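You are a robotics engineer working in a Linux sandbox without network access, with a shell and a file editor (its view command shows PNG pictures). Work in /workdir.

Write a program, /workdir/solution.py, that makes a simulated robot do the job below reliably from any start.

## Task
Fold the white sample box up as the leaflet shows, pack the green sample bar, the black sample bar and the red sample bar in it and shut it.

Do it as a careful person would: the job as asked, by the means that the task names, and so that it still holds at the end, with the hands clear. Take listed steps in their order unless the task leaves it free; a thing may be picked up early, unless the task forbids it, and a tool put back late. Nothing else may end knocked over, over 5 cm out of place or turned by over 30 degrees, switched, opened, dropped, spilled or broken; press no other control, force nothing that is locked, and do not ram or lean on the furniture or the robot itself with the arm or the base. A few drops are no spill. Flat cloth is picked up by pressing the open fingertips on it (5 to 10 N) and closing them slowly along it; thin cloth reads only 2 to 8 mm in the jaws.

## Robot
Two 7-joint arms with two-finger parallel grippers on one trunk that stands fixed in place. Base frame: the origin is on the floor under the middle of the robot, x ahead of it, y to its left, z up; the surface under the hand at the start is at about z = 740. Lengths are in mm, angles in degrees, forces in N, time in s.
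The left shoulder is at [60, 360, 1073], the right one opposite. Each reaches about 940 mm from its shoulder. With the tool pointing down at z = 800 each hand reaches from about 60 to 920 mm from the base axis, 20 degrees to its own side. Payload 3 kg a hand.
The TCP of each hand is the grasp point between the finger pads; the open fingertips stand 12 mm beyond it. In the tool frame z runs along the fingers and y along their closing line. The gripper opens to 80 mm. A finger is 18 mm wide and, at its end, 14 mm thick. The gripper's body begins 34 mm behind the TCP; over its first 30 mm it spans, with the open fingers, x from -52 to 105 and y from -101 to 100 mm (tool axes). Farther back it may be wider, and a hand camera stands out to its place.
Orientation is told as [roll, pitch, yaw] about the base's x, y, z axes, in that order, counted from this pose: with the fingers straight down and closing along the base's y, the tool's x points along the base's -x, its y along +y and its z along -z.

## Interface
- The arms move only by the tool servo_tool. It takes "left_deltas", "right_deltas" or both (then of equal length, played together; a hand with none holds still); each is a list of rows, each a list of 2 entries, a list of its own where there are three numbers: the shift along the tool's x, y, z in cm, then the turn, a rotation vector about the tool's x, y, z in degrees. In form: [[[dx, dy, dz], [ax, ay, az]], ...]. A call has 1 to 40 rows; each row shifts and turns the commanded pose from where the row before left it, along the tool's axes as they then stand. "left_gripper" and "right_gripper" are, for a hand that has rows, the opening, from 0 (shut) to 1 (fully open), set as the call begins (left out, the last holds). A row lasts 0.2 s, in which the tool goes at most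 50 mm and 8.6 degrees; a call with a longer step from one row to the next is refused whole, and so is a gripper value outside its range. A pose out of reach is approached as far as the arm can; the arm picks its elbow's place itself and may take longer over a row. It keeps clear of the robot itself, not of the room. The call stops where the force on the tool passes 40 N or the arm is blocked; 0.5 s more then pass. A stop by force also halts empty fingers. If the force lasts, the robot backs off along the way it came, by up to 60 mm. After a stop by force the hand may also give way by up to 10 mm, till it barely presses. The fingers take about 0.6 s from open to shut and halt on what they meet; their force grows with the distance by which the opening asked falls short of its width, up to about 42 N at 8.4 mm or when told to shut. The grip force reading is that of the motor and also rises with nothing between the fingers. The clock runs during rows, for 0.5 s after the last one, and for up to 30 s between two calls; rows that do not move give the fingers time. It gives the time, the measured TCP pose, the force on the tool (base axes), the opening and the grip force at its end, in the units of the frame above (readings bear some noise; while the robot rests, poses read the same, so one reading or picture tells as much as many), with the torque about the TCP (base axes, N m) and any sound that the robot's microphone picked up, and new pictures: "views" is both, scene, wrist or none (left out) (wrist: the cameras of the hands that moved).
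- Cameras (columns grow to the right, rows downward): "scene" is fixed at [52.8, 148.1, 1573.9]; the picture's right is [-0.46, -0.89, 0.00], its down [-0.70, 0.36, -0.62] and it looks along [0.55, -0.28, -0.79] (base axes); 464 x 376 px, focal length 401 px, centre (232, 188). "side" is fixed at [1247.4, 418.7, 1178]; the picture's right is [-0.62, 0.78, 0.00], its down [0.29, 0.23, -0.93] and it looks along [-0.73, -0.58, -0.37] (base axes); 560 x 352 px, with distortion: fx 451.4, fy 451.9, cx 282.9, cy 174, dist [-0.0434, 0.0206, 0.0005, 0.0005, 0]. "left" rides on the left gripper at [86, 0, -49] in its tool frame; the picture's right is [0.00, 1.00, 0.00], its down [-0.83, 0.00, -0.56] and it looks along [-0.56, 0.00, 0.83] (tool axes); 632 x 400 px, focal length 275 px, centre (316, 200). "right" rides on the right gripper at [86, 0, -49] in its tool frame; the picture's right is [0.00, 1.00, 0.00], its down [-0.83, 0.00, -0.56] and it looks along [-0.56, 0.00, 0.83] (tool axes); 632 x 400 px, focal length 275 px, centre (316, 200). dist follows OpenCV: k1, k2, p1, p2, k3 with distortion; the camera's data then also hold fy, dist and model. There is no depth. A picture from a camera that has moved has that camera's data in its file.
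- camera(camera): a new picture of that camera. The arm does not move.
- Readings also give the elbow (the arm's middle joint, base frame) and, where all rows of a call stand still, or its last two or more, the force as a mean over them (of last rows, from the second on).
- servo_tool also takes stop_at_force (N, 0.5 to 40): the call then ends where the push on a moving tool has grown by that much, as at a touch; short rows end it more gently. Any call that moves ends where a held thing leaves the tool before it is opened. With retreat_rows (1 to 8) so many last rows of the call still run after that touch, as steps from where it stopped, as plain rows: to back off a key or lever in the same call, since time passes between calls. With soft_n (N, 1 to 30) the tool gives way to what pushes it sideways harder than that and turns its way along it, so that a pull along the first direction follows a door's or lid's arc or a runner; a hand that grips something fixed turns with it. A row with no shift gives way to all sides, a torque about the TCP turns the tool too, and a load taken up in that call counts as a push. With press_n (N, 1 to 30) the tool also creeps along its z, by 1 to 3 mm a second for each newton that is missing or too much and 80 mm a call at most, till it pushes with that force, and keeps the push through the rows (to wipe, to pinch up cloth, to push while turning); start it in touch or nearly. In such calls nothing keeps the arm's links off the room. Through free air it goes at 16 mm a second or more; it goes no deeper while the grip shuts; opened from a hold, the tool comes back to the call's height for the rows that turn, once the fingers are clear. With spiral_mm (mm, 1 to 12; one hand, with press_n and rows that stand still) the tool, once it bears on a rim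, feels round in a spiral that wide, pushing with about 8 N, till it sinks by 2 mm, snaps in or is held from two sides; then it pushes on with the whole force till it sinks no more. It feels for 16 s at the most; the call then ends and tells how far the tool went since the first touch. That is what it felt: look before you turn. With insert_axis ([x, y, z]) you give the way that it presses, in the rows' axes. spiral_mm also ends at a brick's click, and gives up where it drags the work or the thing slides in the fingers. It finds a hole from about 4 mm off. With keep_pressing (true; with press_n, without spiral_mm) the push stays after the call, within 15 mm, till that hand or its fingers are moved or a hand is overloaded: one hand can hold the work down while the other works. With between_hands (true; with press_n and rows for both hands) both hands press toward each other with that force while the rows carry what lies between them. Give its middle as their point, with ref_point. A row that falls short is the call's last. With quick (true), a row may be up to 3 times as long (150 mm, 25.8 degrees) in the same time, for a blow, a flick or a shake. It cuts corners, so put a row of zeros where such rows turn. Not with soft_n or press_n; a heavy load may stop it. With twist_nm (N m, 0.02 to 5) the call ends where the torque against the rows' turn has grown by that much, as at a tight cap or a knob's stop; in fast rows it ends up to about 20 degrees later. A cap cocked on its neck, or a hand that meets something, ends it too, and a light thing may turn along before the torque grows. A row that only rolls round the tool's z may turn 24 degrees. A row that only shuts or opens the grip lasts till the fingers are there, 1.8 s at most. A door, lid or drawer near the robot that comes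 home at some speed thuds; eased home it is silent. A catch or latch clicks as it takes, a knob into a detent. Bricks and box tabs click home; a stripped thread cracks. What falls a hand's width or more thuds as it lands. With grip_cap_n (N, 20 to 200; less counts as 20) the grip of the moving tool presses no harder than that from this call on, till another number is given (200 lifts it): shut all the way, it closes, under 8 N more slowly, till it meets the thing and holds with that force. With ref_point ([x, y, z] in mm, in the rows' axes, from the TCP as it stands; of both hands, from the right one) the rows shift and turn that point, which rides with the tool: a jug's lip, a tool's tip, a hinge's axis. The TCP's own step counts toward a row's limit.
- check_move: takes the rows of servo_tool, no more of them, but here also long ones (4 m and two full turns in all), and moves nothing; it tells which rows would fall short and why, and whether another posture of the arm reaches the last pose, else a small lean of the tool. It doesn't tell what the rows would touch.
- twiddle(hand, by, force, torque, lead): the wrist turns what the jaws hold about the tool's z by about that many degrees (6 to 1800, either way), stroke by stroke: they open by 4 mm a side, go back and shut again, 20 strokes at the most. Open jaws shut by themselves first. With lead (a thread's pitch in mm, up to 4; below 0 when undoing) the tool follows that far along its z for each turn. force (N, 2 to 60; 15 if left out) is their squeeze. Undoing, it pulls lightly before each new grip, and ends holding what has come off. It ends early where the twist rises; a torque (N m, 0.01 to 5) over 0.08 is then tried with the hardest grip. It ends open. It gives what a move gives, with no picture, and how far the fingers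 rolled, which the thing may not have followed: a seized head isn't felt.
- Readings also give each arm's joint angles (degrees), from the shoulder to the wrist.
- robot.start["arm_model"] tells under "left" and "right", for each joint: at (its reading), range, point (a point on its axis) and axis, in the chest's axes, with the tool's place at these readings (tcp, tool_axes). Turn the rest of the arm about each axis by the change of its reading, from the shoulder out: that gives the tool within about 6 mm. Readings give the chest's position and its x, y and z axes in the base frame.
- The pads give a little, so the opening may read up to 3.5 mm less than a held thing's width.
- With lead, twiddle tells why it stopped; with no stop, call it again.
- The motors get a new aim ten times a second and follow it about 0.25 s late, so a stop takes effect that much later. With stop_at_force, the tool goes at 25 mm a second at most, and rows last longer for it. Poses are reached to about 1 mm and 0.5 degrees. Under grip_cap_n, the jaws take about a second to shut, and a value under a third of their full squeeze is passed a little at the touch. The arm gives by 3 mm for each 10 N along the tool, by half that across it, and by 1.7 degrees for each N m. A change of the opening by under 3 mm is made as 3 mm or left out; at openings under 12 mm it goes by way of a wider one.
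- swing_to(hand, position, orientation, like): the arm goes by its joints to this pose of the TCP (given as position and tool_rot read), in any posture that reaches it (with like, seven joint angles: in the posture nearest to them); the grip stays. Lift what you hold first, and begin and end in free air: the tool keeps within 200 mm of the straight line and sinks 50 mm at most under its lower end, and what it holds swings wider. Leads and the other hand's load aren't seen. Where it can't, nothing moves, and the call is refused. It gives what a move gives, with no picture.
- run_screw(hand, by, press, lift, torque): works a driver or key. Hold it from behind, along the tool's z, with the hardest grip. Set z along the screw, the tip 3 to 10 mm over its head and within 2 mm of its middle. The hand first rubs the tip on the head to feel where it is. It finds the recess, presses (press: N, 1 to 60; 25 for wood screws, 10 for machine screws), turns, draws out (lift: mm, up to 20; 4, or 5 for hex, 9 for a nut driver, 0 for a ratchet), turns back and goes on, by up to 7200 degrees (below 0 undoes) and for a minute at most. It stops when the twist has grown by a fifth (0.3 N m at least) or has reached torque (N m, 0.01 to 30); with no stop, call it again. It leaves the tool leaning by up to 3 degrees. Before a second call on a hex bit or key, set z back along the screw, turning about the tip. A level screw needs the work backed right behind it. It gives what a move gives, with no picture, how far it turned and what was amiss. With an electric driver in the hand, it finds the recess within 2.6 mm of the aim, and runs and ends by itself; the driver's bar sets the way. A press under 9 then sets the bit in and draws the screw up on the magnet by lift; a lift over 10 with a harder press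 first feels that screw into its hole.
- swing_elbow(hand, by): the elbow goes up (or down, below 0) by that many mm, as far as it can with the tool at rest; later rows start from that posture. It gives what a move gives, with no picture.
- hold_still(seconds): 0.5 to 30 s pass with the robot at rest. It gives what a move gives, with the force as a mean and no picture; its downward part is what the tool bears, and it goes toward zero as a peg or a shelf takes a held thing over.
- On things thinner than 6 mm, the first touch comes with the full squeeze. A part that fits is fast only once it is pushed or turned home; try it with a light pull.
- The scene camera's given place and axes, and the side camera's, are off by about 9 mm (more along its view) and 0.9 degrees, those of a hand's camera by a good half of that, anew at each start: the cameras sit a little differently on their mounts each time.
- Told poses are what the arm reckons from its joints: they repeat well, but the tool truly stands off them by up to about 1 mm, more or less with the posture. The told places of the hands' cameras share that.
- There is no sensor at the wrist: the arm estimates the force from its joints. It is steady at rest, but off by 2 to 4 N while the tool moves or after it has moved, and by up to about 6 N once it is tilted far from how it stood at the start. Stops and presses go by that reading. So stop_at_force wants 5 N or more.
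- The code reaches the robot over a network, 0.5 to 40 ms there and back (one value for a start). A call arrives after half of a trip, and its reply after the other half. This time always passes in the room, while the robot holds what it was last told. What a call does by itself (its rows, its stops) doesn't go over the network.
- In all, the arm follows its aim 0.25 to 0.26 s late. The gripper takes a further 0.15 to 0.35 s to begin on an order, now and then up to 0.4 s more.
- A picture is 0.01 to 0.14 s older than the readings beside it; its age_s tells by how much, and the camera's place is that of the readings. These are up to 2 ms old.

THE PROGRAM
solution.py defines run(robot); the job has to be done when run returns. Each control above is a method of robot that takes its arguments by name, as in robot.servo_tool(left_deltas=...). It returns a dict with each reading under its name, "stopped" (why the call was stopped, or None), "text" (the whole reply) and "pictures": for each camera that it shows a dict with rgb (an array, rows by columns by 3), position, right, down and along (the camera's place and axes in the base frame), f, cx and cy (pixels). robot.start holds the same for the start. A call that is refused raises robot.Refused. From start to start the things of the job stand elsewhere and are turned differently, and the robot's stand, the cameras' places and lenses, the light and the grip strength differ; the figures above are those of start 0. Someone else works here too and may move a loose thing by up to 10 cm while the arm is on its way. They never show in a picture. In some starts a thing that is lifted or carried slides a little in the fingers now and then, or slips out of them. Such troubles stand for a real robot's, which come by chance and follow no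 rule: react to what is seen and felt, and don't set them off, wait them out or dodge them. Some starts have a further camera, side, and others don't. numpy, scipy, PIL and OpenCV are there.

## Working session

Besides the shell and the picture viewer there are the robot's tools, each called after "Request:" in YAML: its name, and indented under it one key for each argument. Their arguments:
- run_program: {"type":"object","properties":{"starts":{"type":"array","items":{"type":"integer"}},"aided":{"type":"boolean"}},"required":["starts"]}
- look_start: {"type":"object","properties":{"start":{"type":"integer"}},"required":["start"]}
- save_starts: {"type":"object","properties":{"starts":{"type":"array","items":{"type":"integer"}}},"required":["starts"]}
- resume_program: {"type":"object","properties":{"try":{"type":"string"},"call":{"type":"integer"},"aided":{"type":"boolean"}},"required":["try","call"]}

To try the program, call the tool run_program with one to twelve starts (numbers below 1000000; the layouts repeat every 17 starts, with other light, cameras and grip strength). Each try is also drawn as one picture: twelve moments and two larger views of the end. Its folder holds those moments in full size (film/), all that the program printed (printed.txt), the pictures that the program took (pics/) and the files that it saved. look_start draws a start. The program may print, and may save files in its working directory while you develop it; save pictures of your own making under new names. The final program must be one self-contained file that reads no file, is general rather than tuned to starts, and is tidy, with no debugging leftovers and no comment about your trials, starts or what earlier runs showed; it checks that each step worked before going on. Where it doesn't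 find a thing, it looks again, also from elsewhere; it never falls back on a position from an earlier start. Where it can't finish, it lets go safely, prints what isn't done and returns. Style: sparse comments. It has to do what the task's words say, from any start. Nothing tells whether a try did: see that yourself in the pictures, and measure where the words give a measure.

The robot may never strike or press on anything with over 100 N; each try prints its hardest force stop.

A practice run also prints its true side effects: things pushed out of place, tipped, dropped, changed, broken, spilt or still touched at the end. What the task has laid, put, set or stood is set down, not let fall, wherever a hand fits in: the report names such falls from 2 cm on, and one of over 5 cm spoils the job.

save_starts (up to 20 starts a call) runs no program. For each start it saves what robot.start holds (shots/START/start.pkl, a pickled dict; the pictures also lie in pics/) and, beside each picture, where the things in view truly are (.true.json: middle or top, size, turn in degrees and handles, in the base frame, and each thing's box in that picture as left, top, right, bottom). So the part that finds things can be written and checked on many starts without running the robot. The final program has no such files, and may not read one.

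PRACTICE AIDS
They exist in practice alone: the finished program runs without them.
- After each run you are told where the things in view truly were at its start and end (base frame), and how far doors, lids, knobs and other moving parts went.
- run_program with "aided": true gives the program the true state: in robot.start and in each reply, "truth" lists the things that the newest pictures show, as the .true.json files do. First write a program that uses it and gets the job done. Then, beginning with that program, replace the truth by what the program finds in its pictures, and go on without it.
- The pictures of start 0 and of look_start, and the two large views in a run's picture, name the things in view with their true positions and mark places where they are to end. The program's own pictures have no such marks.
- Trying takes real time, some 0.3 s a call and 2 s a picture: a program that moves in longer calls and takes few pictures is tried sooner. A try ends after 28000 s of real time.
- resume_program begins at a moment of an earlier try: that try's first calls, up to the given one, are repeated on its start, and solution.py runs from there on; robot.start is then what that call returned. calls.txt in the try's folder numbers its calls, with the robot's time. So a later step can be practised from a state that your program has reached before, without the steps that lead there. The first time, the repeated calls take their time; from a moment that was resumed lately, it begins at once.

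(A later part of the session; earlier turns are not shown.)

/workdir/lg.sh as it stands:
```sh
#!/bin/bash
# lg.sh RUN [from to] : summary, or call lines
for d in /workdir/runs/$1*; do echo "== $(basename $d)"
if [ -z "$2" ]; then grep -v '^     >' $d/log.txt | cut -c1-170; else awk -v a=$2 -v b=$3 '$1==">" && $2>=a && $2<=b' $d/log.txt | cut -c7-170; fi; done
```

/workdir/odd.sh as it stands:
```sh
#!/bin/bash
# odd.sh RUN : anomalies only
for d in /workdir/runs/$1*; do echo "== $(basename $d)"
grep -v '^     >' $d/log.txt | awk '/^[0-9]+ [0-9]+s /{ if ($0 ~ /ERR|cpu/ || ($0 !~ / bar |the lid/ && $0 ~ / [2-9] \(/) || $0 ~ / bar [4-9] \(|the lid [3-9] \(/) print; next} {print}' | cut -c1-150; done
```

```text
truly, at the start (base frame, mm): white sample box middle [611.0, -184.0, 741.0], turned 89.0 degrees; green sample bar middle [806.0, -3.0, 749.0], turned 75.0 degrees; white sample box inside top [609.0, -184.0, 743.0], turned 89.0 degrees; black sample bar middle [852.0, -123.0, 749.0], turned -3.0 degrees; red sample bar middle [846.0, -342.0, 749.0], turned 179.0 degrees; sample box leaflet middle [564.0, -428.0, 873.0], turned 173.0 degrees; white sample box left lid wing middle [415.0, -288.0, 741.0], turned to 0.0 degrees (shut 90.0, open 0.0); white sample box left back ear middle [511.0, -300.0, 741.0], turned to 0.0 degrees (shut 90.0, open 0.0); white sample box lid middle [420.0, -180.0, 741.0], turned to 0.0 degrees (shut 90.0, open 0.0); white sample box left side middle [609.0, -302.0, 741.0], turned to 0.0 degrees (shut 90.0, open 0.0); white sample box right back ear middle [516.0, -64.0, 741.0], turned to 0.0 degrees (shut 90.0, open 0.0); white sample box back wall middle [513.0, -182.0, 741.0], turned to -0.0 degrees (shut 90.0, open 0.0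); white sample box right side middle [613.0, -66.0, 741.0], turned to 0.0 degrees (shut 90.0, open 0.0); white sample box lid flap middle [331.0, -178.0, 741.0], turned to 0.0 degrees (shut 90.0, open 0.0); white sample box right lid wing middle [419.0, -72.0, 741.0], turned to 0.0 degrees (shut 90.0, open 0.0); white sample box right front ear middle [714.0, -68.0, 741.0], turned to -0.0 degrees (shut 90.0, open 0.0)
truly, at the end (base frame, mm): white sample box middle [551.0, -40.0, 741.0], turned 90.0 degrees; green sample bar middle [548.0, 21.0, 752.0], turned 90.0 degrees; white sample box inside top [549.0, -40.0, 743.0], turned 90.0 degrees; black sample bar middle [549.0, -102.0, 752.0], turned 90.0 degrees; red sample bar middle [551.0, -39.0, 752.0], turned -90.0 degrees; white sample box right lid wing middle [549.0, 53.0, 765.0], turned to 87.4 degrees (shut 90.0, open 0.0); white sample box wall top middle [625.0, -40.0, 785.0], turned to 89.3 degrees (shut 90.0, open 0.0); white sample box left lid wing middle [548.0, -133.0, 765.0], turned to 87.4 degrees (shut 90.0, open 0.0); white sample box right side middle [551.0, 57.0, 763.0], turned to 89.4 degrees (shut 90.0, open 0.0); white sample box left side middle [551.0, -137.0, 763.0], turned to 89.4 degrees (shut 90.0, open 0.0); white sample box right front ear middle [625.0, 29.0, 763.0], turned to 89.5 degrees (shut 90.0, open 0.0); white sample box left front ear middle [624.0, -110.0, 763.0], turned to 89.5 degrees (shut 90.0, open 0.0); white sample box lid middle [546.0, -40.0, 781.0], turned to 92.2 degrees (shut 90.0, open 0.0); white sample box inner wall middle [621.0, -40.0, 763.0], turned to 89.7 degrees (shut 90.0, open 0.0); white sample box front wall middle [628.0, -40.0, 763.0],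 turned to 89.3 degrees (shut 90.0, open 0.0); white sample box right back ear middle [478.0, 33.0, 763.0], turned to 90.9 degrees (shut 90.0, open 0.0)
truly, parts that move: white sample box left lid wing turns from 90 (shut) to 0 (open) degrees: 0 at the start, 0 to 93.9 on the way, 87.4 at the end; white sample box left back ear turns from 90 (shut) to 0 (open) degrees: 0 at the start, -0.4 to 155.2 on the way, 90.6 at the end; white sample box lid turns from 90 (shut) to 0 (open) degrees: 0 at the start, -0.3 to 92.3 on the way, 92.2 at the end; white sample box left side turns from 90 (shut) to 0 (open) degrees: 0 at the start, 0 to 134.3 on the way, 89.4 at the end; white sample box right back ear turns from 90 (shut) to 0 (open) degrees: 0 at the start, 0 to 156.2 on the way, 90.9 at the end; white sample box back wall turns from 90 (shut) to 0 (open) degrees: -0 at the start, -0.4 to 90.6 on the way, 90.4 at the end; white sample box right side turns from 90 (shut) to 0 (open) degrees: 0 at the start, -1 to 133.5 on the way, 89.4 at the end; white sample box lid flap turns from 90 (shut) to 0 (open) degrees: 0 at the start, 0 to 170 on the way, 99.9 at the end
DONE 935

start 60: the program ran to its end; ended at 980 s after 454 calls; force stops 1, the hardest at 40 N; side effects: none; picture: runs/075_start60/film.png
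truly, at the start (base frame, mm): white sample box middle [578.0, -132.0, 741.0], turned 101.0 degrees; green sample bar middle [801.0, 40.0, 749.0], turned 77.0 degrees; white sample box inside top [576.0, -132.0, 743.0], turned 101.0 degrees; black sample bar middle [830.0, -33.0, 749.0], turned 86.0 degrees; red sample bar middle [820.0, -295.0, 749.0], turned 172.0 degrees; sample box leaflet middle [544.0, -394.0, 873.0], turned -172.0 degrees; white sample box left back ear middle [506.0, -267.0, 741.0], turned to 0.0 degrees (shut 90.0, open 0.0); white sample box left side middle [602.0, -248.0, 741.0], turned to 0.0 degrees (shut 90.0, open 0.0); white sample box left lid wing middle [409.0, -277.0, 741.0], turned to 0.0 degrees (shut 90.0, open 0.0); white sample box left front ear middle [700.0, -228.0, 741.0], turned to -0.0 degrees (shut 90.0, open 0.0); white sample box back wall middle [482.0, -151.0, 741.0], turned to -0.0 degrees (shut 90.0, open 0.0); white sample box lid middle [391.0, -170.0, 741.0], turned to 0.0 degrees (shut 90.0, open 0.0); white sample box right side middle [555.0, -16.0, 741.0], turned to 0.0 degrees (shut 90.0, open 0.0); white sample box right front ear middle [653.0, 3.0, 741.0], turned to -0.0 degrees (shut 90.0, open 0.0); white sample box right back ear middle [459.0, -36.0, 741.0], turned to 0.0 degrees (shut 90.0, open 0.0); white sample box front wall middle [674.0, -113.0, 741.0], turned to -0.0 degrees (shut 90.0, open 0.0)
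truly, at the end (base frame, mm): white sample box middle [549.0, 8.0, 741.0], turned 90.0 degrees; white sample box inside top [547.0, 8.0, 743.0], turned 90.0 degrees; red sample bar middle [546.0, 8.0, 752.0], turned -91.0 degrees; white sample box right lid wing middle [547.0, 101.0, 765.0], turned to 87.4 degrees (shut 90.0, open 0.0); white sample box wall top middle [622.0, 7.0, 785.0], turned to 89.4 degrees (shut 90.0, open 0.0); white sample box left lid wing middle [546.0, -85.0, 765.0], turned to 87.4 degrees (shut 90.0, open 0.0); white sample box right side middle [550.0, 105.0, 763.0], turned to 89.4 degrees (shut 90.0, open 0.0); white sample box left side middle [548.0, -89.0, 763.0], turned to 89.4 degrees (shut 90.0, open 0.0); white sample box lid middle [544.0, 8.0, 781.0], turned to 92.2 degrees (shut 90.0, open 0.0); white sample box inner wall middle [619.0, 8.0, 763.0], turned to 89.7 degrees (shut 90.0, open 0.0); white sample box front wall middle [626.0, 7.0, 763.0], turned to 89.3 degrees (shut 90.0, open 0.0); white sample box left back ear middle [476.0, -64.0, 763.0], turned to 91.5 degrees (shut 90.0, open 0.0); white sample box lid flap middle [612.0, 8.0, 761.0], turned to 99.9 degrees (shut 90.0, open 0.0); sample box leaflet middle [544.0, -394.0, 873.0], turned -172.0 degrees; white sample box back wall middle [472.0, 9.0, 763.0], turned to 90.4 degrees (shut 90.0, open 0.0)
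truly, parts that move: white sample box left back ear turns from 90 (shut) to 0 (open) degrees: 0 at the start, 0 to 157.4 on the way, 91.5 at the end; white sample box left side turns from 90 (shut) to 0 (open) degrees: 0 at the start, 0 to 131.1 on the way, 89.4 at the end; white sample box left lid wing turns from 90 (shut) to 0 (open) degrees: 0 at the start, 0 to 101.9 on the way, 87.4 at the end; white sample box left front ear turns from 90 (shut) to 0 (open) degrees: -0 at the start, -0 to 138.7 on the way, 89.5 at the end; white sample box back wall turns from 90 (shut) to 0 (open) degrees: -0 at the start, -0.7 to 90.7 on the way, 90.4 at the end; white sample box lid turns from 90 (shut) to 0 (open) degrees: 0 at the start, -0.2 to 92.2 on the way, 92.2 at the end; white sample box right side turns from 90 (shut) to 0 (open) degrees: 0 at the start, -1.2 to 134.6 on the way, 89.4 at the end; white sample box right front ear turns from 90 (shut) to 0 (open) degrees: -0 at the start, -0.8 to 138.7 on the way, 89.5 at the end
DONE 980
```

```bash
cd /workdir; ./lg.sh 075_start58 | sed -n '/green bar/,$p' | grep -v "held thing left" | cut -c1-130 | head -50; ./odd.sh 075 | grep -v "held thing left\|the lid [12] \|^DONE" | awk '/^== 075_start58/{s=1;next} /^==/{s=0} !s' | cut -c1-140 | head -50
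```

```text
313 706s the green bar 0 (544,59,0)   
323 728s the green bar 1 (544,59,0)   
338 756s the green bar 2 (545,59,0)   
packing the black bar: no bar under the finger
353 784s the black bar 1 (545,59,0)   
   ? 358 ['left hand out of reach, approached as far as the arm can: row 1 (row 1: the arm is stretched; short by 20.0 mm and 0.0 
packing the black bar: out of reach
367 811s the black bar 2 (545,59,0)   
   ? 372 ['left hand out of reach, approached as far as the arm can: row 1 (row 1: the arm is stretched; short by 22.0 mm and 0.0 
packing the black bar: out of reach
381 835s the black bar 3 (545,59,0)   
   ? 386 ['left hand out of reach, approached as far as the arm can: row 1 (row 1: the arm is stretched; short by 23.0 mm and 0.0 
packing the black bar: out of reach
395 860s the black bar 4 (545,59,0)   
   ? 400 ['left hand out of reach, approached as far as the arm can: row 1 (row 1: the arm is stretched; short by 21.0 mm and 0.0 
packing the black bar: out of reach
409 885s the black bar 5 (545,59,0)   
   ? 414 ['left hand out of reach, approached as far as the arm can: row 1 (row 1: the arm is stretched; short by 22.0 mm and 0.0 
packing the black bar: out of reach
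423 909s the black bar 6 (545,59,0)   
   ? 428 ['left hand out of reach, approached as far as the arm can: row 1 (row 1: the arm is stretched; short by 19.0 mm and 0.0 
packing the black bar: out of reach
436 933s the black bar 7 (545,59,0)   
   ? 441 ['left hand out of reach, approached as far as the arm can: row 1 (row 1: the arm is stretched; short by 22.0 mm and 0.0 
packing the black bar: out of reach
449 956s the black bar 8 (545,59,0)   
   ? 454 ['left hand out of reach, approached as far as the arm can: row 1 (row 1: the arm is stretched; short by 23.0 mm and 0.0 
packing the black bar: out of reach
463 981s the black bar 9 (545,59,0)   
   ? 468 ['left hand out of reach, approached as far as the arm can: row 1 (row 1: the arm is stretched; short by 18.0 mm and 0.0 
packing the black bar: out of reach
477 1005s the black bar 10 (545,59,0)   
NOT DONE packing the black bar it did not work after several tries
== 075_start45
packing the black bar: no bar under the finger
== 075_start47
packing the red bar: no bar under the finger
packing the red bar: the bar has moved
404 888s the red bar 4 (544,58,0) iw=98  
== 075_start52
== 075_start53
   ! 160 stopped in row 2 (left hand): the force on the tool passed its limit a
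      left [573. -18. 795.] [ 37.  39.  -1. 106.   2.  36. -54.] [-2. -2.  7.] [ 2. -0. -1.]
      right [ 417. -174.  892.] [ -9.  -6.  38. 156.   7.  30. -26.] [ 1. -1. -2.] [ 1.  1. -1.]
rolling over the front wall: stopped in row 2 (left hand): the force on the tool passed its limit at 49 N (the readings are from after the s
172 392s the front wall 1 (439,-46,2) fw=48 wt=49 iw=9  cpu28
   ! 190 stopped in row 1 (left hand): the force on the tool passed its limit a
      left [508. -20. 785.] [ 51.  34. -10. 119.  11.  27. -55.] [-1.  0.  3.] [ 0. -1. -1.]
      right [277. -73. 759.] [ 40.  20.  17. 161.  28.  -5. -64.] [2. 1. 2.] [-1.  1. -2.]
rolling over the front wall: stopped in row 1 (left hand): the force on the tool passed its limit at 51 N (the readings are from after the s
204 465s the front wall 2 (438,-46,2) iw=12  
   ! 222 stopped in row 1 (left hand): the force on the tool passed its limit a
      left [508. -20. 784.] [ 53.  34. -12. 118.  13.  28. -56.] [-0. -1.  2.] [ 2. -2. -1.]
      right [278. -73. 757.] [ 41.  21.  17. 160.  30.  -6. -66.] [ 1. -0.  0.] [ 1.  1. -0.]
rolling over the front wall: stopped in row 1 (left hand): the force on the tool passed its limit at 48 N (the readings are from after the s
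236 523s the front wall 3 (436,-46,2) iw=18  
275 604s the front wall 4 (436,-48,2) fw=89 wt=81 iw=98 s+=89 fe+=90 s-=89 fe-=90  
== 075_start57
== 075_start59
   ! 22 stopped in row 8 (right hand): the force on the tool passed its limit 
      left [631.  62. 757.] [ 19.  44.   8. 107.   8.  25. -70.] [-3.  2.  6.] [-0. -2.  1.]
      right [406.  26. 757.] [ 34.  31.  12. 135.   6.   8. -54.] [-1.  2. -0.] [-3. -2.  0.]
folding up a side: stopped in row 8 (right hand): the force on the tool passed its limit at 40 N (the readings are from after the stop); the
394 852s the black bar 4 (545,55,0)   
== 075_start60
   ! 278 stopped in row 10 (right hand): the force on the tool passed its limit
      left [419.  52. 759.] [  28.   29.    8.  131.   25.   35. -112.] [-0.  3.  5.] [ 2. -1.  4.]
      right [ 376. -139.  753.] [ 34.  21.   0. 155.  -2.   4.  37.] [-1. -4.  1.] [-1.  0.  0.]
folding up a wing: stopped in row 10 (right hand): the force on the tool passed its limit at 40 N (the readings are from after the stop); th
310 682s up a wing 2 (579,7,-0) w-=52  
   bar error 421 black [-0.  0.  6. -0.] [542.0, -55.0, 752.0] 0
== 075_start63
268 613s up the flap 2 (584,-55,-2) lf=99  
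   ! 442 stopped in row 2 (right hand): the force on the tool changed by as muc
== 075_start67
```

```bash
cd /workdir && wc -l src/*.py && cat src/a_base.py
```

```text
   241 src/a_base.py
   536 src/b_eyes.py
   731 src/c_job.py
   326 src/old_b_eyes.py
    16 src/x_back.py
    12 src/x_flap.py
     4 src/x_reach.py
     9 src/x_rock.py
    29 src/x_stiff.py
    11 src/x_top.py
   126 src/z_dev.py
    11 src/z_survey.py
  2052 total
"""Folds the white sample box, packs the three sample bars in it and shuts it.

Hands are +1 (left) and -1 (right). The box frame stands on the table under the middle of the
base, with u toward the front wall, v to the left and z up. Lengths are in mm, angles in degrees.
"""
import re

import cv2
import numpy as np
from scipy.optimize import least_squares
from scipy.spatial.transform import Rotation

HANDS = {1: 'left', -1: 'right'}
TABLE = 740.0
REACH = 780
DOWN = np.diag([-1.0, 1.0, -1.0])
UP = np.array([0.0, 0.0, 1.0])
TIP = (0, 0, 12)
HAND = np.array([(x, y, z) for x in (-22, 22) for y in np.linspace(-102, 102, 7) for z in (-34, -110)]
                + [(x, y, z) for x in (-52, 70, 112) for y in (-20, 20) for z in (-45, -88)])  # body and camera

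CARD = 3.0
BASE_U, BASE_V, WALL = 76.5, 96.5, 43.5
LID, LID_V, WING, FLAP = 142.5, 92.0, 35.5, 36.0
BAR = np.array([85.0, 40.0, 18.0])
LOCKED = {'front': 89.5, 'top': 81, 'inner': 98, ('side', 1): 89, ('side', -1): 89,
          ('ear', 1, 1): 90, ('ear', -1, 1): 90}
SLOTS = {'green': 41, 'black': -41, 'red': 0}


class Blocked(Exception):
    """A move did not go as planned; the step is tried again after a new look."""


class Stuck(Exception):
    """The job cannot be finished."""


def vec(*values):
    return np.array(values, float)


def cs(angle):
    return np.cos(np.radians(angle)), np.sin(np.radians(angle))


def rx(angle):
    c, s = cs(angle)
    return np.array([[1, 0, 0], [0, c, -s], [0, s, c]])


def ry(angle):
    c, s = cs(angle)
    return np.array([[c, 0, s], [0, 1, 0], [-s, 0, c]])


def rz(angle):
    c, s = cs(angle)
    return np.array([[c, -s, 0], [s, c, 0], [0, 0, 1]])


def about(rotvec):
    return Rotation.from_rotvec(rotvec, degrees=True).as_matrix()


def rotvec_of(matrix):
    return Rotation.from_matrix(matrix).as_rotvec(degrees=True)


def bearing(d):
    return np.degrees(np.arctan2(d[1], d[0]))


def wrap(angle, period=360):
    return (angle + period / 2) % period - period / 2


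def sideways(h, lean=0):
    """Fingers closing along u, the camera on the hand's own side, leaning out to that side."""
    return rx(-h * lean) @ rz(-90 * h)


def shoulder(h):
    return vec(60, 360 * h)


class Frame:
    def __init__(self, x=0.0, y=0.0, yaw=0.0, z=0.0):
        self.xy, self.yaw, self.z = vec(x, y), yaw, z
        self.origin, self.axes = vec(x, y, TABLE + z), rz(yaw)

    def world(self, points):
        return self.origin + np.asarray(points, float) @ self.axes.T

    def local(self, points):
        return (np.asarray(points, float) - self.origin) @ self.axes

    def pose(self, point, turn=np.eye(3), at=TIP):
        """The TCP pose that puts the tool's point `at` on `point`, turned from straight down."""
        axes = self.axes @ turn @ DOWN
        return self.world(point) - axes @ vec(*at), axes

    def toward(self, other, t):
        return Frame(*(self.xy + (other.xy - self.xy) * t), self.yaw + wrap(other.yaw - self.yaw) * t)


ROOM = Frame()


def shifted(pose, by):
    return pose[0] + by, pose[1]


class Arms:
    """Turns poses into servo rows and keeps track of where each hand has been sent."""

    def __init__(self, robot):
        self.robot = robot
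        self.reading = robot.start
        self.clicks = 0
        self.sync()

    def take(self, reply):
        self.reading = reply
        self.clicks += sum(line.count('click') for line in reply['text'].splitlines() if 'heard' in line)

    def read(self, h, what):
        return np.array(self.reading[f'{HANDS[h]}_{what}'], float)

    def pose(self, h):
        turn = Rotation.from_euler('xyz', self.read(h, 'tool_rot'), degrees=True)
        return self.read(h, 'position'), turn.as_matrix() @ DOWN

    def tip(self, h):
        position, axes = self.pose(h)
        return position + axes @ TIP

    def sync(self):
        self.aim = {h: self.pose(h) for h in HANDS}

    @staticmethod
    def yaw_and_lean(h, axes):
        """Splits an orientation into a yaw within the wrist's range and the lean left over."""
        _, _, z, w = Rotation.from_matrix(axes @ DOWN).as_quat()
        yaw = wrap(2 * bearing((w, z)) + 65 * h) - 65 * h
        return yaw, rotvec_of(axes @ DOWN @ rz(-yaw))

    def between(self, h, a, b, t):
        (yaw_a, lean_a), (yaw_b, lean_b) = self.yaw_and_lean(h, a[1]), self.yaw_and_lean(h, b[1])
        turn = about(lean_a + (lean_b - lean_a) * t) @ rz(yaw_a + (yaw_b - yaw_a) * t)
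        return a[0] + (b[0] - a[0]) * t, turn @ DOWN

    def rows_needed(self, h, a, b, step):
        (yaw_a, lean_a), (yaw_b, lean_b) = self.yaw_and_lean(h, a[1]), self.yaw_and_lean(h, b[1])
        turn = abs(yaw_b - yaw_a) + np.linalg.norm(lean_b - lean_a)
        return int(np.ceil(max(np.linalg.norm(b[0] - a[0]) / step, turn / 8, 0.5)))

    def move(self, ways, step=40, grip=None, rest=0, guard=None, feel=None, carry=False):
        """Takes each hand through its poses, in step with the other.

        A push of more than `guard` newtons raises Blocked; one of `feel` ends the move and
        returns True. Card that slips out of loose fingers matters only with `carry`.
        """
        aims = dict(self.aim)
        paths = {h: [aims[h]] for h in ways}
        for i in range(max(map(len, ways.values()))):
            legs = {h: (paths[h][-1], way[min(i, len(way) - 1)]) for h, way in ways.items()}
            n = max(self.rows_needed(h, *leg, step) for h, leg in legs.items())
            for h, leg in legs.items():
                paths[h] += [self.between(h, *leg, (k + 1) / n) for k in range(n)]
        for path in paths.values():
            path += path[-1:] * rest
        for i in range(0, len(path) - 1, 40):
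            stop = self.servo({h: p[i:i + 41] for h, p in paths.items()}, grip, guard or feel)
            slipped = re.search(r'row (\d+).*left the tool', stop)
            if slipped and not carry:
                rest_of = {h: paths[h][i + int(slipped[1]):] if h in paths else [aims[h]] for h in HANDS}
                return self.move(rest_of, step, guard=guard, feel=feel)
            if stop and feel and not slipped:
                return True
            if stop:
                raise Blocked(stop)
        return False

    def servo(self, paths, grip, limit):
        order = {'stop_at_force': limit} if limit else {}
        for h, path in paths.items():
            order[f'{HANDS[h]}_deltas'] = [[((q - p) @ a / 10).tolist(), rotvec_of(a.T @ b).tolist()]
                                           for (p, a), (q, b) in zip(path, path[1:])]
            if grip is not None:
                order[f'{HANDS[h]}_gripper'] = grip / 80
        self.take(self.robot.servo_tool(**order))
        self.aim.update({h: path[-1] for h, path in paths.items()})
        if self.reading['stopped']:
            self.sync()
        elif 'out of reach' in self.reading['text']:
            self.sync()
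            raise Blocked('out of reach')
        return self.reading['stopped'] or ''

    def go(self, h, *poses, **how):
        return self.move({h: poses}, **how)

    def grip(self, h, width, rest=4):
        self.go(h, self.aim[h], grip=width, rest=rest)
        return float(self.read(h, 'grip_width'))

    def wait(self, seconds):
        self.take(self.robot.hold_still(seconds=seconds))

    def lean(self, directions, force, first, limit):
        """Slowly advances each hand till it pushes with `force`. Returns how far they went, or None."""
        start = {h: (self.aim[h], self.read(h, 'ft_force')) for h in directions}
        gone = dict.fromkeys(directions, float(first))
        while max(gone.values()) <= limit:
            self.move({h: [shifted(start[h][0], d * gone[h])] for h, d in directions.items()}, step=1.7, rest=2)
            push = {h: (start[h][1] - self.read(h, 'ft_force')) @ d for h, d in directions.items()}
            weak = [h for h in directions if push[h] < force - 2.5]
            if not weak:
                return max(gone.values())
            for h in weak:
                gone[h] += 2.5 if push[h] < 4 else np.clip((force - push[h]) / 3, 1, 4)
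        return None

    def raised(self, h, height):
        position, axes = self.aim[h]
        return shifted((position, axes), UP * max(0, TABLE + height - (position + axes @ TIP)[2]))

    def straighten(self, h, pose):
        """Swings an arm to the pose with its elbow up, if it has fallen short or its elbow has wandered."""
        position, axes = pose
        heading = bearing((position - axes[:, 2] * 207)[:2] - shoulder(h))
        like = vec(-h * heading, 25, 0, 115, 0, 45, h * (self.yaw_and_lean(h, axes)[0] - heading))
        if (np.abs(self.read(h, 'joint angles') - like)[[0, 2, 4]].max() > 15
                or np.linalg.norm(self.read(h, 'position') - position) > 15):
            orientation = Rotation.from_matrix(axes @ DOWN).as_euler('xyz', degrees=True)
            try:
                self.take(self.robot.swing_to(hand=HANDS[h], position=position.tolist(),
                                              orientation=orientation.tolist(), like=like.tolist()))
            except self.robot.Refused:
                self.take(self.robot.swing_elbow(hand=HANDS[h], by=250))
```

```bash
cd /workdir && sed -n 1,420p src/c_job.py
```

```text
def on_lid(back, lid, r, depth=0.0):
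    """(u, z) of the point r along the lid and `depth` inside it, at these two hinge angles."""
    (c0, s0), (c1, s1) = cs(back), cs(back + lid)
    return -BASE_U - WALL * c0 - r * c1 + depth * s1, CARD / 2 + WALL * s0 + r * s1 + depth * c1


def ramp(*keys, n=6):
    """Rows of values running evenly from each key to the next."""
    keys = np.array(keys, float)
    return [a + (b - a) * (k + 1) / n for a, b in zip(keys, keys[1:]) for k in range(n)]


def corner_drop(turn):
    """How far the lowest corner of the shut fingertips lies under their middle."""
    return np.abs(turn[2, :2]) @ (8, 13)


def gap_to(points, frame, half):
    """Distance of points on the table from a rectangle; below 0 inside it."""
    d = np.abs((points - frame.xy) @ frame.axes[:2, :2]) - half
    return np.linalg.norm(np.maximum(d, 0), axis=-1) + np.minimum(d.max(-1), 0)


def outline(frame, half):
    ring = [(a, b) for a in np.linspace(-1, 1, 7) for b in np.linspace(-1, 1, 7) if 1 in (abs(a), abs(b))]
    return frame.xy + (np.array(ring) * half) @ frame.axes[:2, :2].T


class Job:
    def __init__(self, robot):
        self.arms = Arms(robot)
        self.eyes = Eyes(robot)
        self.box = None
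        self.seen = dict.fromkeys(HINGES, 0.0)
        self.angle = dict(self.seen)
        self.mishaps = []
        self.bars = {}
        self.crowded = set()
        self.leaflets = []
        self.left_edge = self.near_edge = None
        self.pictures = []
        self.locked = False
        self.doing, self.attempt, self.refusals = 'finding the box', 0, 0

    # Looking

    def view(self, frame, u, v, z, yaw=90):
        """Pictures from both hands, held side by side over the frame."""
        arms = self.arms
        poses = {h: frame.pose((u, v * h, z), rz(-yaw * h)) for h in HANDS}
        try:
            arms.move({h: [arms.raised(h, 110), poses[h]] for h in HANDS}, rest=1)
        except Blocked:
            self.let_go()
        for h in HANDS:
            arms.straighten(h, poses[h])
        arms.sync()
        return [self.eyes.picture(h) for h in HANDS]

    def overview(self, x=520):
        return self.view(Frame(x, -90), 0, 205, 380)

    def survey(self):
        self.arms.move({h: [self.arms.raised(h, 380)] for h in HANDS}, grip=0)
        for x in (520, 580, 460):
            pictures = self.overview(x)
            places = grid(range(380, 780, 20), range(-400, 200, 20))
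            self.box = self.eyes.find_box(pictures, self.angle, places, range(-90, 91, 8))
            over = Frame(520, self.box.xy[1])
            pictures += self.view(over, 120, 150, 330, 180) + self.view(over, -120, 150, 330, 0)
            self.box = self.eyes.calibrate(pictures, self.box)
            self.left_edge, self.near_edge = self.eyes.table_edges(pictures)
            if None not in (self.box, self.left_edge, self.near_edge):
                self.scan_bars()
                return
        raise Stuck('the flat box and the edges of the table were not found')

    def look(self, doubt=False):
        """Finds the box and reads its hinge angles. Doubt or a surprise gets a second view."""
        fixed = LOCKED if self.locked else ('top', 'inner') if self.arms.clicks >= 2 else ()
        loose = [part for part in HINGES if part not in fixed]
        packed = [bar for bar in self.bars.values() if self.in_box(bar)]
        likely = [self.angle, self.seen] + [{**self.seen, **change} for change in self.mishaps]
        self.pictures, self.mishaps = [], []
        for attempt in range(4):
            u, z = ((-50, 280), (50, 380))[attempt % 2]
            new = self.view(Frame(*self.box.xy), u, 135, z) if attempt < 2 else self.overview(440 + 40 * attempt)
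            self.pictures = self.pictures[-2:] + new
            if attempt == 0 and (doubt or self.angle['lid'] > 50):
                continue
            found = self.eyes.read_box(self.pictures, self.box, likely, loose, packed)
            if found and (attempt or differ(found[1], self.angle) < 20):
                self.box, self.seen = found
                self.angle = dict(self.seen)
                return
        raise Stuck('the box is lost from sight')

    def note_bar(self, pictures, name, places=None):
        """Finds a bar at one of the places, or else round where it was last seen; forgets it if it isn't there."""
        known = self.bars.pop(name, None)
        if places is None:
            places = known.xy + grid(around(0, 120, 5), around(0, 120, 5))
        bar = self.eyes.find_bar(pictures, name, places, known)
        if bar is not None:
            self.bars[name] = bar
        return bar

    def scan_bars(self, x=660):
        pictures = self.view(Frame(x, self.left_edge - 230), 0, 150, 380, 0)
        for name in SLOTS:
            if name not in self.bars or any(picture.shows(self.bars[name]) for picture in pictures):
                self.note_bar(pictures + self.pictures, name, grid(range(350, 1050, 6), range(-560, self.left_edge, 6)))
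        return pictures

    # Steps

    def work(self):
        self.survey()
        self.look()
        for s in HANDS:
            self.step('folding up a side', self.past(('side', s), 62), lambda: self.fold_side(s), self.first_place)
        for f in (-1, 1):
            for s in HANDS:
                self.step('turning in an ear', self.past(('ear', s, f), 62), lambda: self.fold_ear(s, f),
                          self.first_place)
        self.step('rolling over the front wall', self.is_locked, self.fold_front, self.front_place)
        self.locked = True
        self.angle.update(LOCKED)
        for s in HANDS:
            self.step('creasing a back ear', self.past(('ear', s, -1), 85), lambda: self.tuck_ear(s), self.lid_place)
        self.step('folding up the flap', self.past('flap', 85), self.fold_flap, self.lid_place)
        for s in HANDS:
            self.step('folding up a wing', self.past(('wing', s), 38), lambda: self.fold_wing(s), self.lid_place)
        self.step('raising the back wall', self.past('back', 28), self.raise_back, self.lid_place)
        self.leaflets = self.eyes.find_leaflets(self.scan_bars())
        self.look()
        for name in SLOTS:
            self.step(f'packing the {name} bar', lambda: self.packed(name), lambda: self.pack(name),
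                      self.last_place, tries=10)
        self.step('shutting the lid', self.is_shut, self.shut, self.last_place)

    def past(self, part, angle):
        return lambda: self.angle[part] > angle

    def step(self, name, done, act, place, tries=6):
        """Repeats an action, with the box at its place, till a look shows that it has worked."""
        self.doing, self.attempt, self.refusals, moves = name, 0, 0, 0
        while not done():
            if self.attempt == tries or moves == 8:
                raise Stuck('it did not work after several tries')
            try:
                if self.astray(place()):
                    moves += 1
                    (self.shift if self.locked else self.drag)(place())
                else:
                    self.attempt += 1
                    act()
            except (Blocked, self.arms.robot.Refused) as why:
                print(f'{name}: {why}')
                self.refusals += 'out of reach' in str(why)
                self.let_go()
                self.look(doubt=True)
            else:
                self.look()

    def let_go(self):
        arms, clear = self.arms, 200 if self.locked else 105
        for h in HANDS:
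            try:
                width = float(arms.read(h, 'grip_width'))
                if width > 1:
                    arms.grip(h, 80 if width > 8 and not self.locked else min(width + 10, 80))
                if arms.tip(h)[2] < TABLE + clear:
                    back = shifted(arms.aim[h], -50 * arms.aim[h][1][:, 2])
                    arms.go(h, shifted(arms.aim[h], 8 * UP), back, step=10)
                    arms.go(h, arms.raised(h, clear), step=25)
            except (Blocked, arms.robot.Refused):
                arms.sync()

    # Where the box is worked on: at the table's left edge, far from the leaflet and short of the bars

    def place(self, x, room):
        nearest = min((outline(bar, BAR[:2] / 2)[:, 0].min() for bar in self.bars.values()
                       if gap_to(bar.xy, self.box, (BASE_U, BASE_V)) > 0), default=np.inf)
        return Frame(np.clip(nearest - room, x - 40, x), self.left_edge - 92)

    def first_place(self):
        return self.place(500, 210)

    def front_place(self):
        return self.first_place() if self.angle['front'] < 12 else self.box

    def lid_place(self):
        # The flap's edge must lie well on the table or well beyond it, for a finger to catch it.
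        length = BASE_U + WALL + LID + FLAP
        on, off = self.near_edge + length + 36, self.near_edge + length - 18
        return self.place(max(on, 575) if on < 600 else min(off, 575), 115)

    def last_place(self):
        return Frame(545, self.left_edge - 92) if self.angle['lid'] < 50 else self.box

    def astray(self, place):
        return np.linalg.norm(self.box.xy - place.xy) > 11 or abs(self.box.yaw - place.yaw) > 3.5

    def slide_box(self, place, poses):
        """Moves the hands that hold the box as one with it; `poses` gives them for a box frame."""
        n = int(max(np.linalg.norm(place.xy - self.box.xy) / 12, abs(wrap(place.yaw - self.box.yaw)) / 2.5)) + 1
        rows = [poses(self.box.toward(place, (k + 1) / n)) for k in range(n)]
        self.arms.move({h: [row[h] for row in rows] for h in rows[0]}, rest=2)
        self.box = place

    def drag(self, place):
        """Slides the blank under two fingertips, one behind the other."""
        def strain(spots):
            cost = 0
            for box in (self.box, place):
                at = {h: box.world((*spots[h], 0))[:2] for h in HANDS}
                far = np.array([np.linalg.norm(at[h] - shoulder(h)) for h in HANDS])
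                cost += (3 * np.maximum(far - 760, 0) + 0.3 * np.maximum(470 - far, 0)).sum()
                cost += 3 * max(at[-1][1] - at[1][1], 0)
                cost += 3 * sum(max(self.near_edge + 30 - x, 0) for x, _ in at.values())
            return cost

        def poses(box, z):
            return {h: box.pose((*spots[h], z), sideways(h, 10)) for h in HANDS}

        arms = self.arms
        options = [{f: (u, 12 * f + 8), -f: (u - 225, 8 - 12 * f)} for f in HANDS for u in (30, 110)]
        spots = sorted(options, key=strain)[self.refusals % len(options)]
        arms.move({h: [pose] for h, pose in poses(self.box, 70).items()}, grip=0)
        arms.move({h: [pose] for h, pose in poses(self.box, 9).items()}, guard=12)
        if arms.lean(dict.fromkeys(HANDS, -UP), 10, 7, 16) is None:
            raise Blocked('no card under the fingers')
        held = {h: (self.box.local(p), self.box.axes.T @ axes) for h, (p, axes) in arms.aim.items()}
        self.slide_box(place, lambda box: {h: (box.world(p), box.axes @ axes) for h, (p, axes) in held.items()})

    def pinch_front(self, h, v=0, lean=0):
        def pose(box, z=18):
            return box.pose((BASE_U - 3.2, v, z), sideways(h, lean))

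        self.arms.go(h, pose(self.box, 100), pose(self.box, 58), grip=34, step=30)
        self.arms.go(h, pose(self.box), guard=12)
        if not 7 < self.arms.grip(h, 5, 5) < 16:
            raise Blocked('the front wall is not between the fingers')
        return pose

    def unpinch(self, h, pose):
        self.arms.grip(h, 34, 3)
        self.arms.go(h, pose(self.box, 110), grip=34, step=25)

    def shift(self, place):
        h = 1 if self.box.xy[1] > 0 else -1
        pose = self.pinch_front(h)
        self.slide_box(place, lambda box: {h: pose(box)})
        self.unpinch(h, pose)

    # Folding

    def hold_down(self, h, u, v, turn, force, other):
        """Pins the card with shut fingers while the other hand waits at the pose `other`."""
        arms = self.arms
        z = CARD + corner_drop(turn)
        arms.move({h: [self.box.pose((u, v + 25 * h, 105), turn)], -h: [other]}, grip=0)
        arms.go(h, self.box.pose((u, v, 60), turn), self.box.pose((u, v, z + 5), turn), guard=14)
        if arms.lean({h: -UP}, force + 2 * min(self.attempt - 1, 2), 7, 26) is None:
            raise Blocked('no card under the fingers')

    def lift_edge(self, h, hinge, heading, length, turn, angle, holder):
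        """Catches a panel's free edge with the outside of the shut fingers.

        Returns a function that gives the hand's pose for the panel's angle.
        """
        arms, out = self.arms, rz(heading)[:, 0]

        def pose(a, r, lift=0):
            c, s = cs(a)
            return self.box.pose(vec(*hinge, CARD / 2) + out * (r * c + 14) + UP * (r * s - 2 * max(c, 0) + lift), turn)

        def beside(lift):
            c, s = cs(angle)
            at_edge = pose(angle, length - 10, lift - min((length - 10) * s, 5))
            return shifted(at_edge, self.box.axes @ out * (10 * c + 6))

        self.hold_down(-h, *holder, beside(95))
        arms.go(h, beside(45))
        arms.go(h, beside(5), guard=12)
        free = arms.read(h, 'ft_force')[2]
        arms.go(h, beside(-0.7), step=0.8, rest=1)
        # A finger that slides on the table judders, so it is set just clear of where it has felt it.
        floor, lift = arms.tip(h)[2], np.interp(arms.read(h, 'ft_force')[2] - free, (0, 1, 8), (0.3, 1.2, 3))
        # An arm that pulls toward its body rises a little, so that push is aimed downward.
        inward = -self.box.axes @ out - 0.17 * max(out[0], 0) * UP
        arms.go(h, beside(lift + 2), beside(lift - 0.7), shifted(beside(lift - 0.7), 4 * inward), step=1.4, rest=1)
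        high = arms.tip(h)[2] - floor - 0.3
        if high > 0.4:
            arms.go(h, shifted(arms.aim[h], -high * UP), step=0.8, rest=1)
        gone = arms.lean({h: inward}, 12 + 2 * min(self.attempt, 2), 3, 24 if angle < 15 else 12)
        if gone is None and angle < 15:
            raise Blocked('the edge was missed')
        first = length + 2 - gone if angle < 15 else length - 10
        return lambda a: pose(a, np.interp(a, (50, 85), (first, length - 10)))

    def start_angle(self, part):
        return self.angle[part] if self.angle[part] > 6 else 0

    def fold_over(self, h, part, hinge, length, holder, top, hold):
        angle = self.start_angle(part)
        pose = self.lift_edge(h, hinge, 90 * h, length, np.eye(3), angle, holder)
        self.arms.go(h, *[pose(a) for a in np.linspace(angle, top, int((top - angle) / 5) + 2)[1:]], rest=2)
        if hold:
            self.arms.wait(hold)
        away = shifted(pose(0.45 * top), self.box.axes @ vec(0, 22 * h, 8))
        self.arms.go(h, *[pose(a) for a in np.linspace(top, 0.55 * top, 6)], away, shifted(away, 70 * UP))
        self.angle[part] = 0.56 * top

    def fold_side(self, s):
        # Card springs back to under 0.6 of its deepest fold, so creases are overbent and held.
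        self.fold_over(s, ('side', s), (35, s * (BASE_V - 0.5)), WALL, (-35, -s * 41, sideways(-s, 12), 22), 136, 5)

    def lid_holder(self, h, u, v, yaw, roll, lean):
        return u, -h * v, rz(-h * yaw) @ ry(-roll) @ sideways(h, lean), 22

    def fold_wing(self, s):
        # The wings are left springy: their rubbing on the sides is what keeps the lid shut.
        self.fold_over(s, ('wing', s), (-205, s * LID_V), WING, self.lid_holder(-s, -167, -43, 38, -12, 19),
                       92 + 6 * self.attempt, 0)

    def fold_flap(self):
        arms, angle, top, h = self.arms, self.start_angle('flap'), 172, 1 if self.box.xy[1] < 25 else -1
        hinge, out, r = vec(-BASE_U - WALL - LID, 15 * h, CARD / 2), vec(-1, 0, 0), FLAP - 10

        def spun(t):
            c, s = cs(t)
            return self.box.pose(hinge + out * (2 + 14 * c + 8 * s) + UP * (r - 4), ry(-t / 9) @ rz(h * (t - 90)))

        def over(a):
            c, s = cs(a)
            return self.box.pose(hinge + (r - 2) * (out * c + UP * s) + 9 * (out * s - UP * c), ry(-10), (0, 0, 3))

        pose = self.lift_edge(h, hinge[:2], 180, FLAP, rz(-90 * h), angle, self.lid_holder(-h, -170, -42, 47, 13, 21))
        arms.go(h, *[pose(a) for a in np.linspace(angle, 85, 18)[1:]], *[spun(t) for t in range(0, 91, 15)],
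                *[over(a) for a in np.linspace(95, top, 16)], rest=2)
        arms.wait(5)
        arms.go(h, *[over(a) for a in np.linspace(top, 90, 7)], shifted(over(90), 80 * UP))
        self.angle['flap'] = 0.58 * top

    def fold_ear(self, s, f):
        """Turns an ear in with the fingers loosely astride it; f is 1 at the front, -1 at the back."""
        arms, side, start = self.arms, self.angle['side', s], self.start_angle(('ear', s, f))

        def pose(a, z=27, wall=86):
            lean, (c, n), d = rx(-s * (90 - wall)), cs(a), 39 + 2 * f
            point = vec(f * 74, s * BASE_V, CARD / 2) + lean @ vec(f * c * d, -s * n * d, z)
            return self.box.pose(point, lean @ rz(-s * f * a - (0 if f > 0 else 180 * s)))

        holder = (-180, -s * 8, ry(6) @ sideways(-s, 8)) if f > 0 else (150, -s * 20, rz(s * 20) @ sideways(-s, 12))
        self.hold_down(-s, *holder, 12, pose(start, 110))
        arms.go(s, pose(start, 55, side), grip=26, rest=2)
        arms.go(s, pose(start, 27, side), guard=12)
        arms.go(s, pose(start), grip=6, rest=4)
        self.angle['ear', s, f] = 80
        arms.go(s, *[pose(a) for a in np.arange(start + 5, 146, 5)], guard=15)
        arms.wait(5)
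        arms.go(s, *[pose(a) for a in range(138, 80, -7)], pose(85, 90), grip=14)

    def tuck_ear(self, s):
        """Overbends a back ear till it rests square and no longer stands in the back wall's way."""
        def pose(a, z=40, back=0):
            c, n = cs(a)
            return self.box.pose((-74 - 34 * c - 1.5 * n - back, s * (BASE_V - 34 * n + 1.5 * c - 9), z),
                                 sideways(s, 13), (0, 14 * s, -4))

        arms, start, top = self.arms, min(self.angle['ear', s, -1], 80), 155 + 3 * self.attempt
        arms.go(s, self.box.pose((-140, 130 * s, 150), sideways(s, 13)), grip=0)
        held = self.pinch_front(-s, -55 * s, 20)
        arms.go(s, pose(start, 105, 8), pose(start, 70, 8), step=25)
        arms.go(s, pose(start, 40, 8), guard=12)
        arms.go(s, *[pose(a) for a in np.linspace(start, top, 14)], rest=2)
        arms.wait(4)
        arms.go(s, *[pose(a) for a in np.linspace(top, 85, 7)], pose(85, 40, 4), pose(85, 115, 4))
        self.unpinch(-s, held)
        self.angle['ear', s, -1] = 91

    def at_front(self, u, z, tilt=0, y=0, lean=0):
        """Left hand astride the front wall; y picks the point across the fingertips."""
        return self.box.pose((u, 24, z), ry(tilt) @ sideways(1, lean), (0, y, 12))

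    def is_rolled(self):
        return self.angle['front'] > 76  # only its tabs keep the wall from springing back

    def is_locked(self):
        return self.is_rolled() and self.arms.clicks >= (2 if self.attempt < 3 else 1)

    def fold_front(self):
        arms, at = self.arms, self.at_front
        self.mishaps = [{'front': 45, 'top': 50, 'inner': inner} for inner in (20, 60)] + [{'front': 30}]
        if self.is_rolled():
            arms.go(1, at(73.5, 100), at(73.5, 58), grip=40, step=30)
            arms.go(1, at(73.5, 8), guard=15)
        else:
            arms.clicks = 0
            edge = folded(self.angle)[list(PANELS).index('inner'), :, 1].mean(0)[::2] - (BASE_U, CARD / 2)
            if bearing(edge) < 65:
                self.lift_front(edge)
            else:
                self.right_front()
            for z, tilt, width in ((35, 25, 40), (33, 15, 36), (31, 5, 33), (27, 0, 28), (18, 0, 26), (8, 0, 26)):
                arms.go(1, at(78.5, z, tilt, width / 2), grip=width, rest=3, guard=25)
            for tilt, width, grip in ((0, 22, 16), (6, 19, 10), (6, 15, 6), (0, 11, 4)):
                arms.go(1, at(78.5, 8, tilt, width / 2), grip=grip, rest=6, guard=25)
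        self.angle.update(LOCKED)
        self.seat_tabs()
        if arms.clicks >= 2:
            self.mishaps = []

    def lift_front(self, edge):
        """Raises the wall by its free edge; the leading finger carries that over till the other meets the wall."""
        arms, at = self.arms, self.at_front
```

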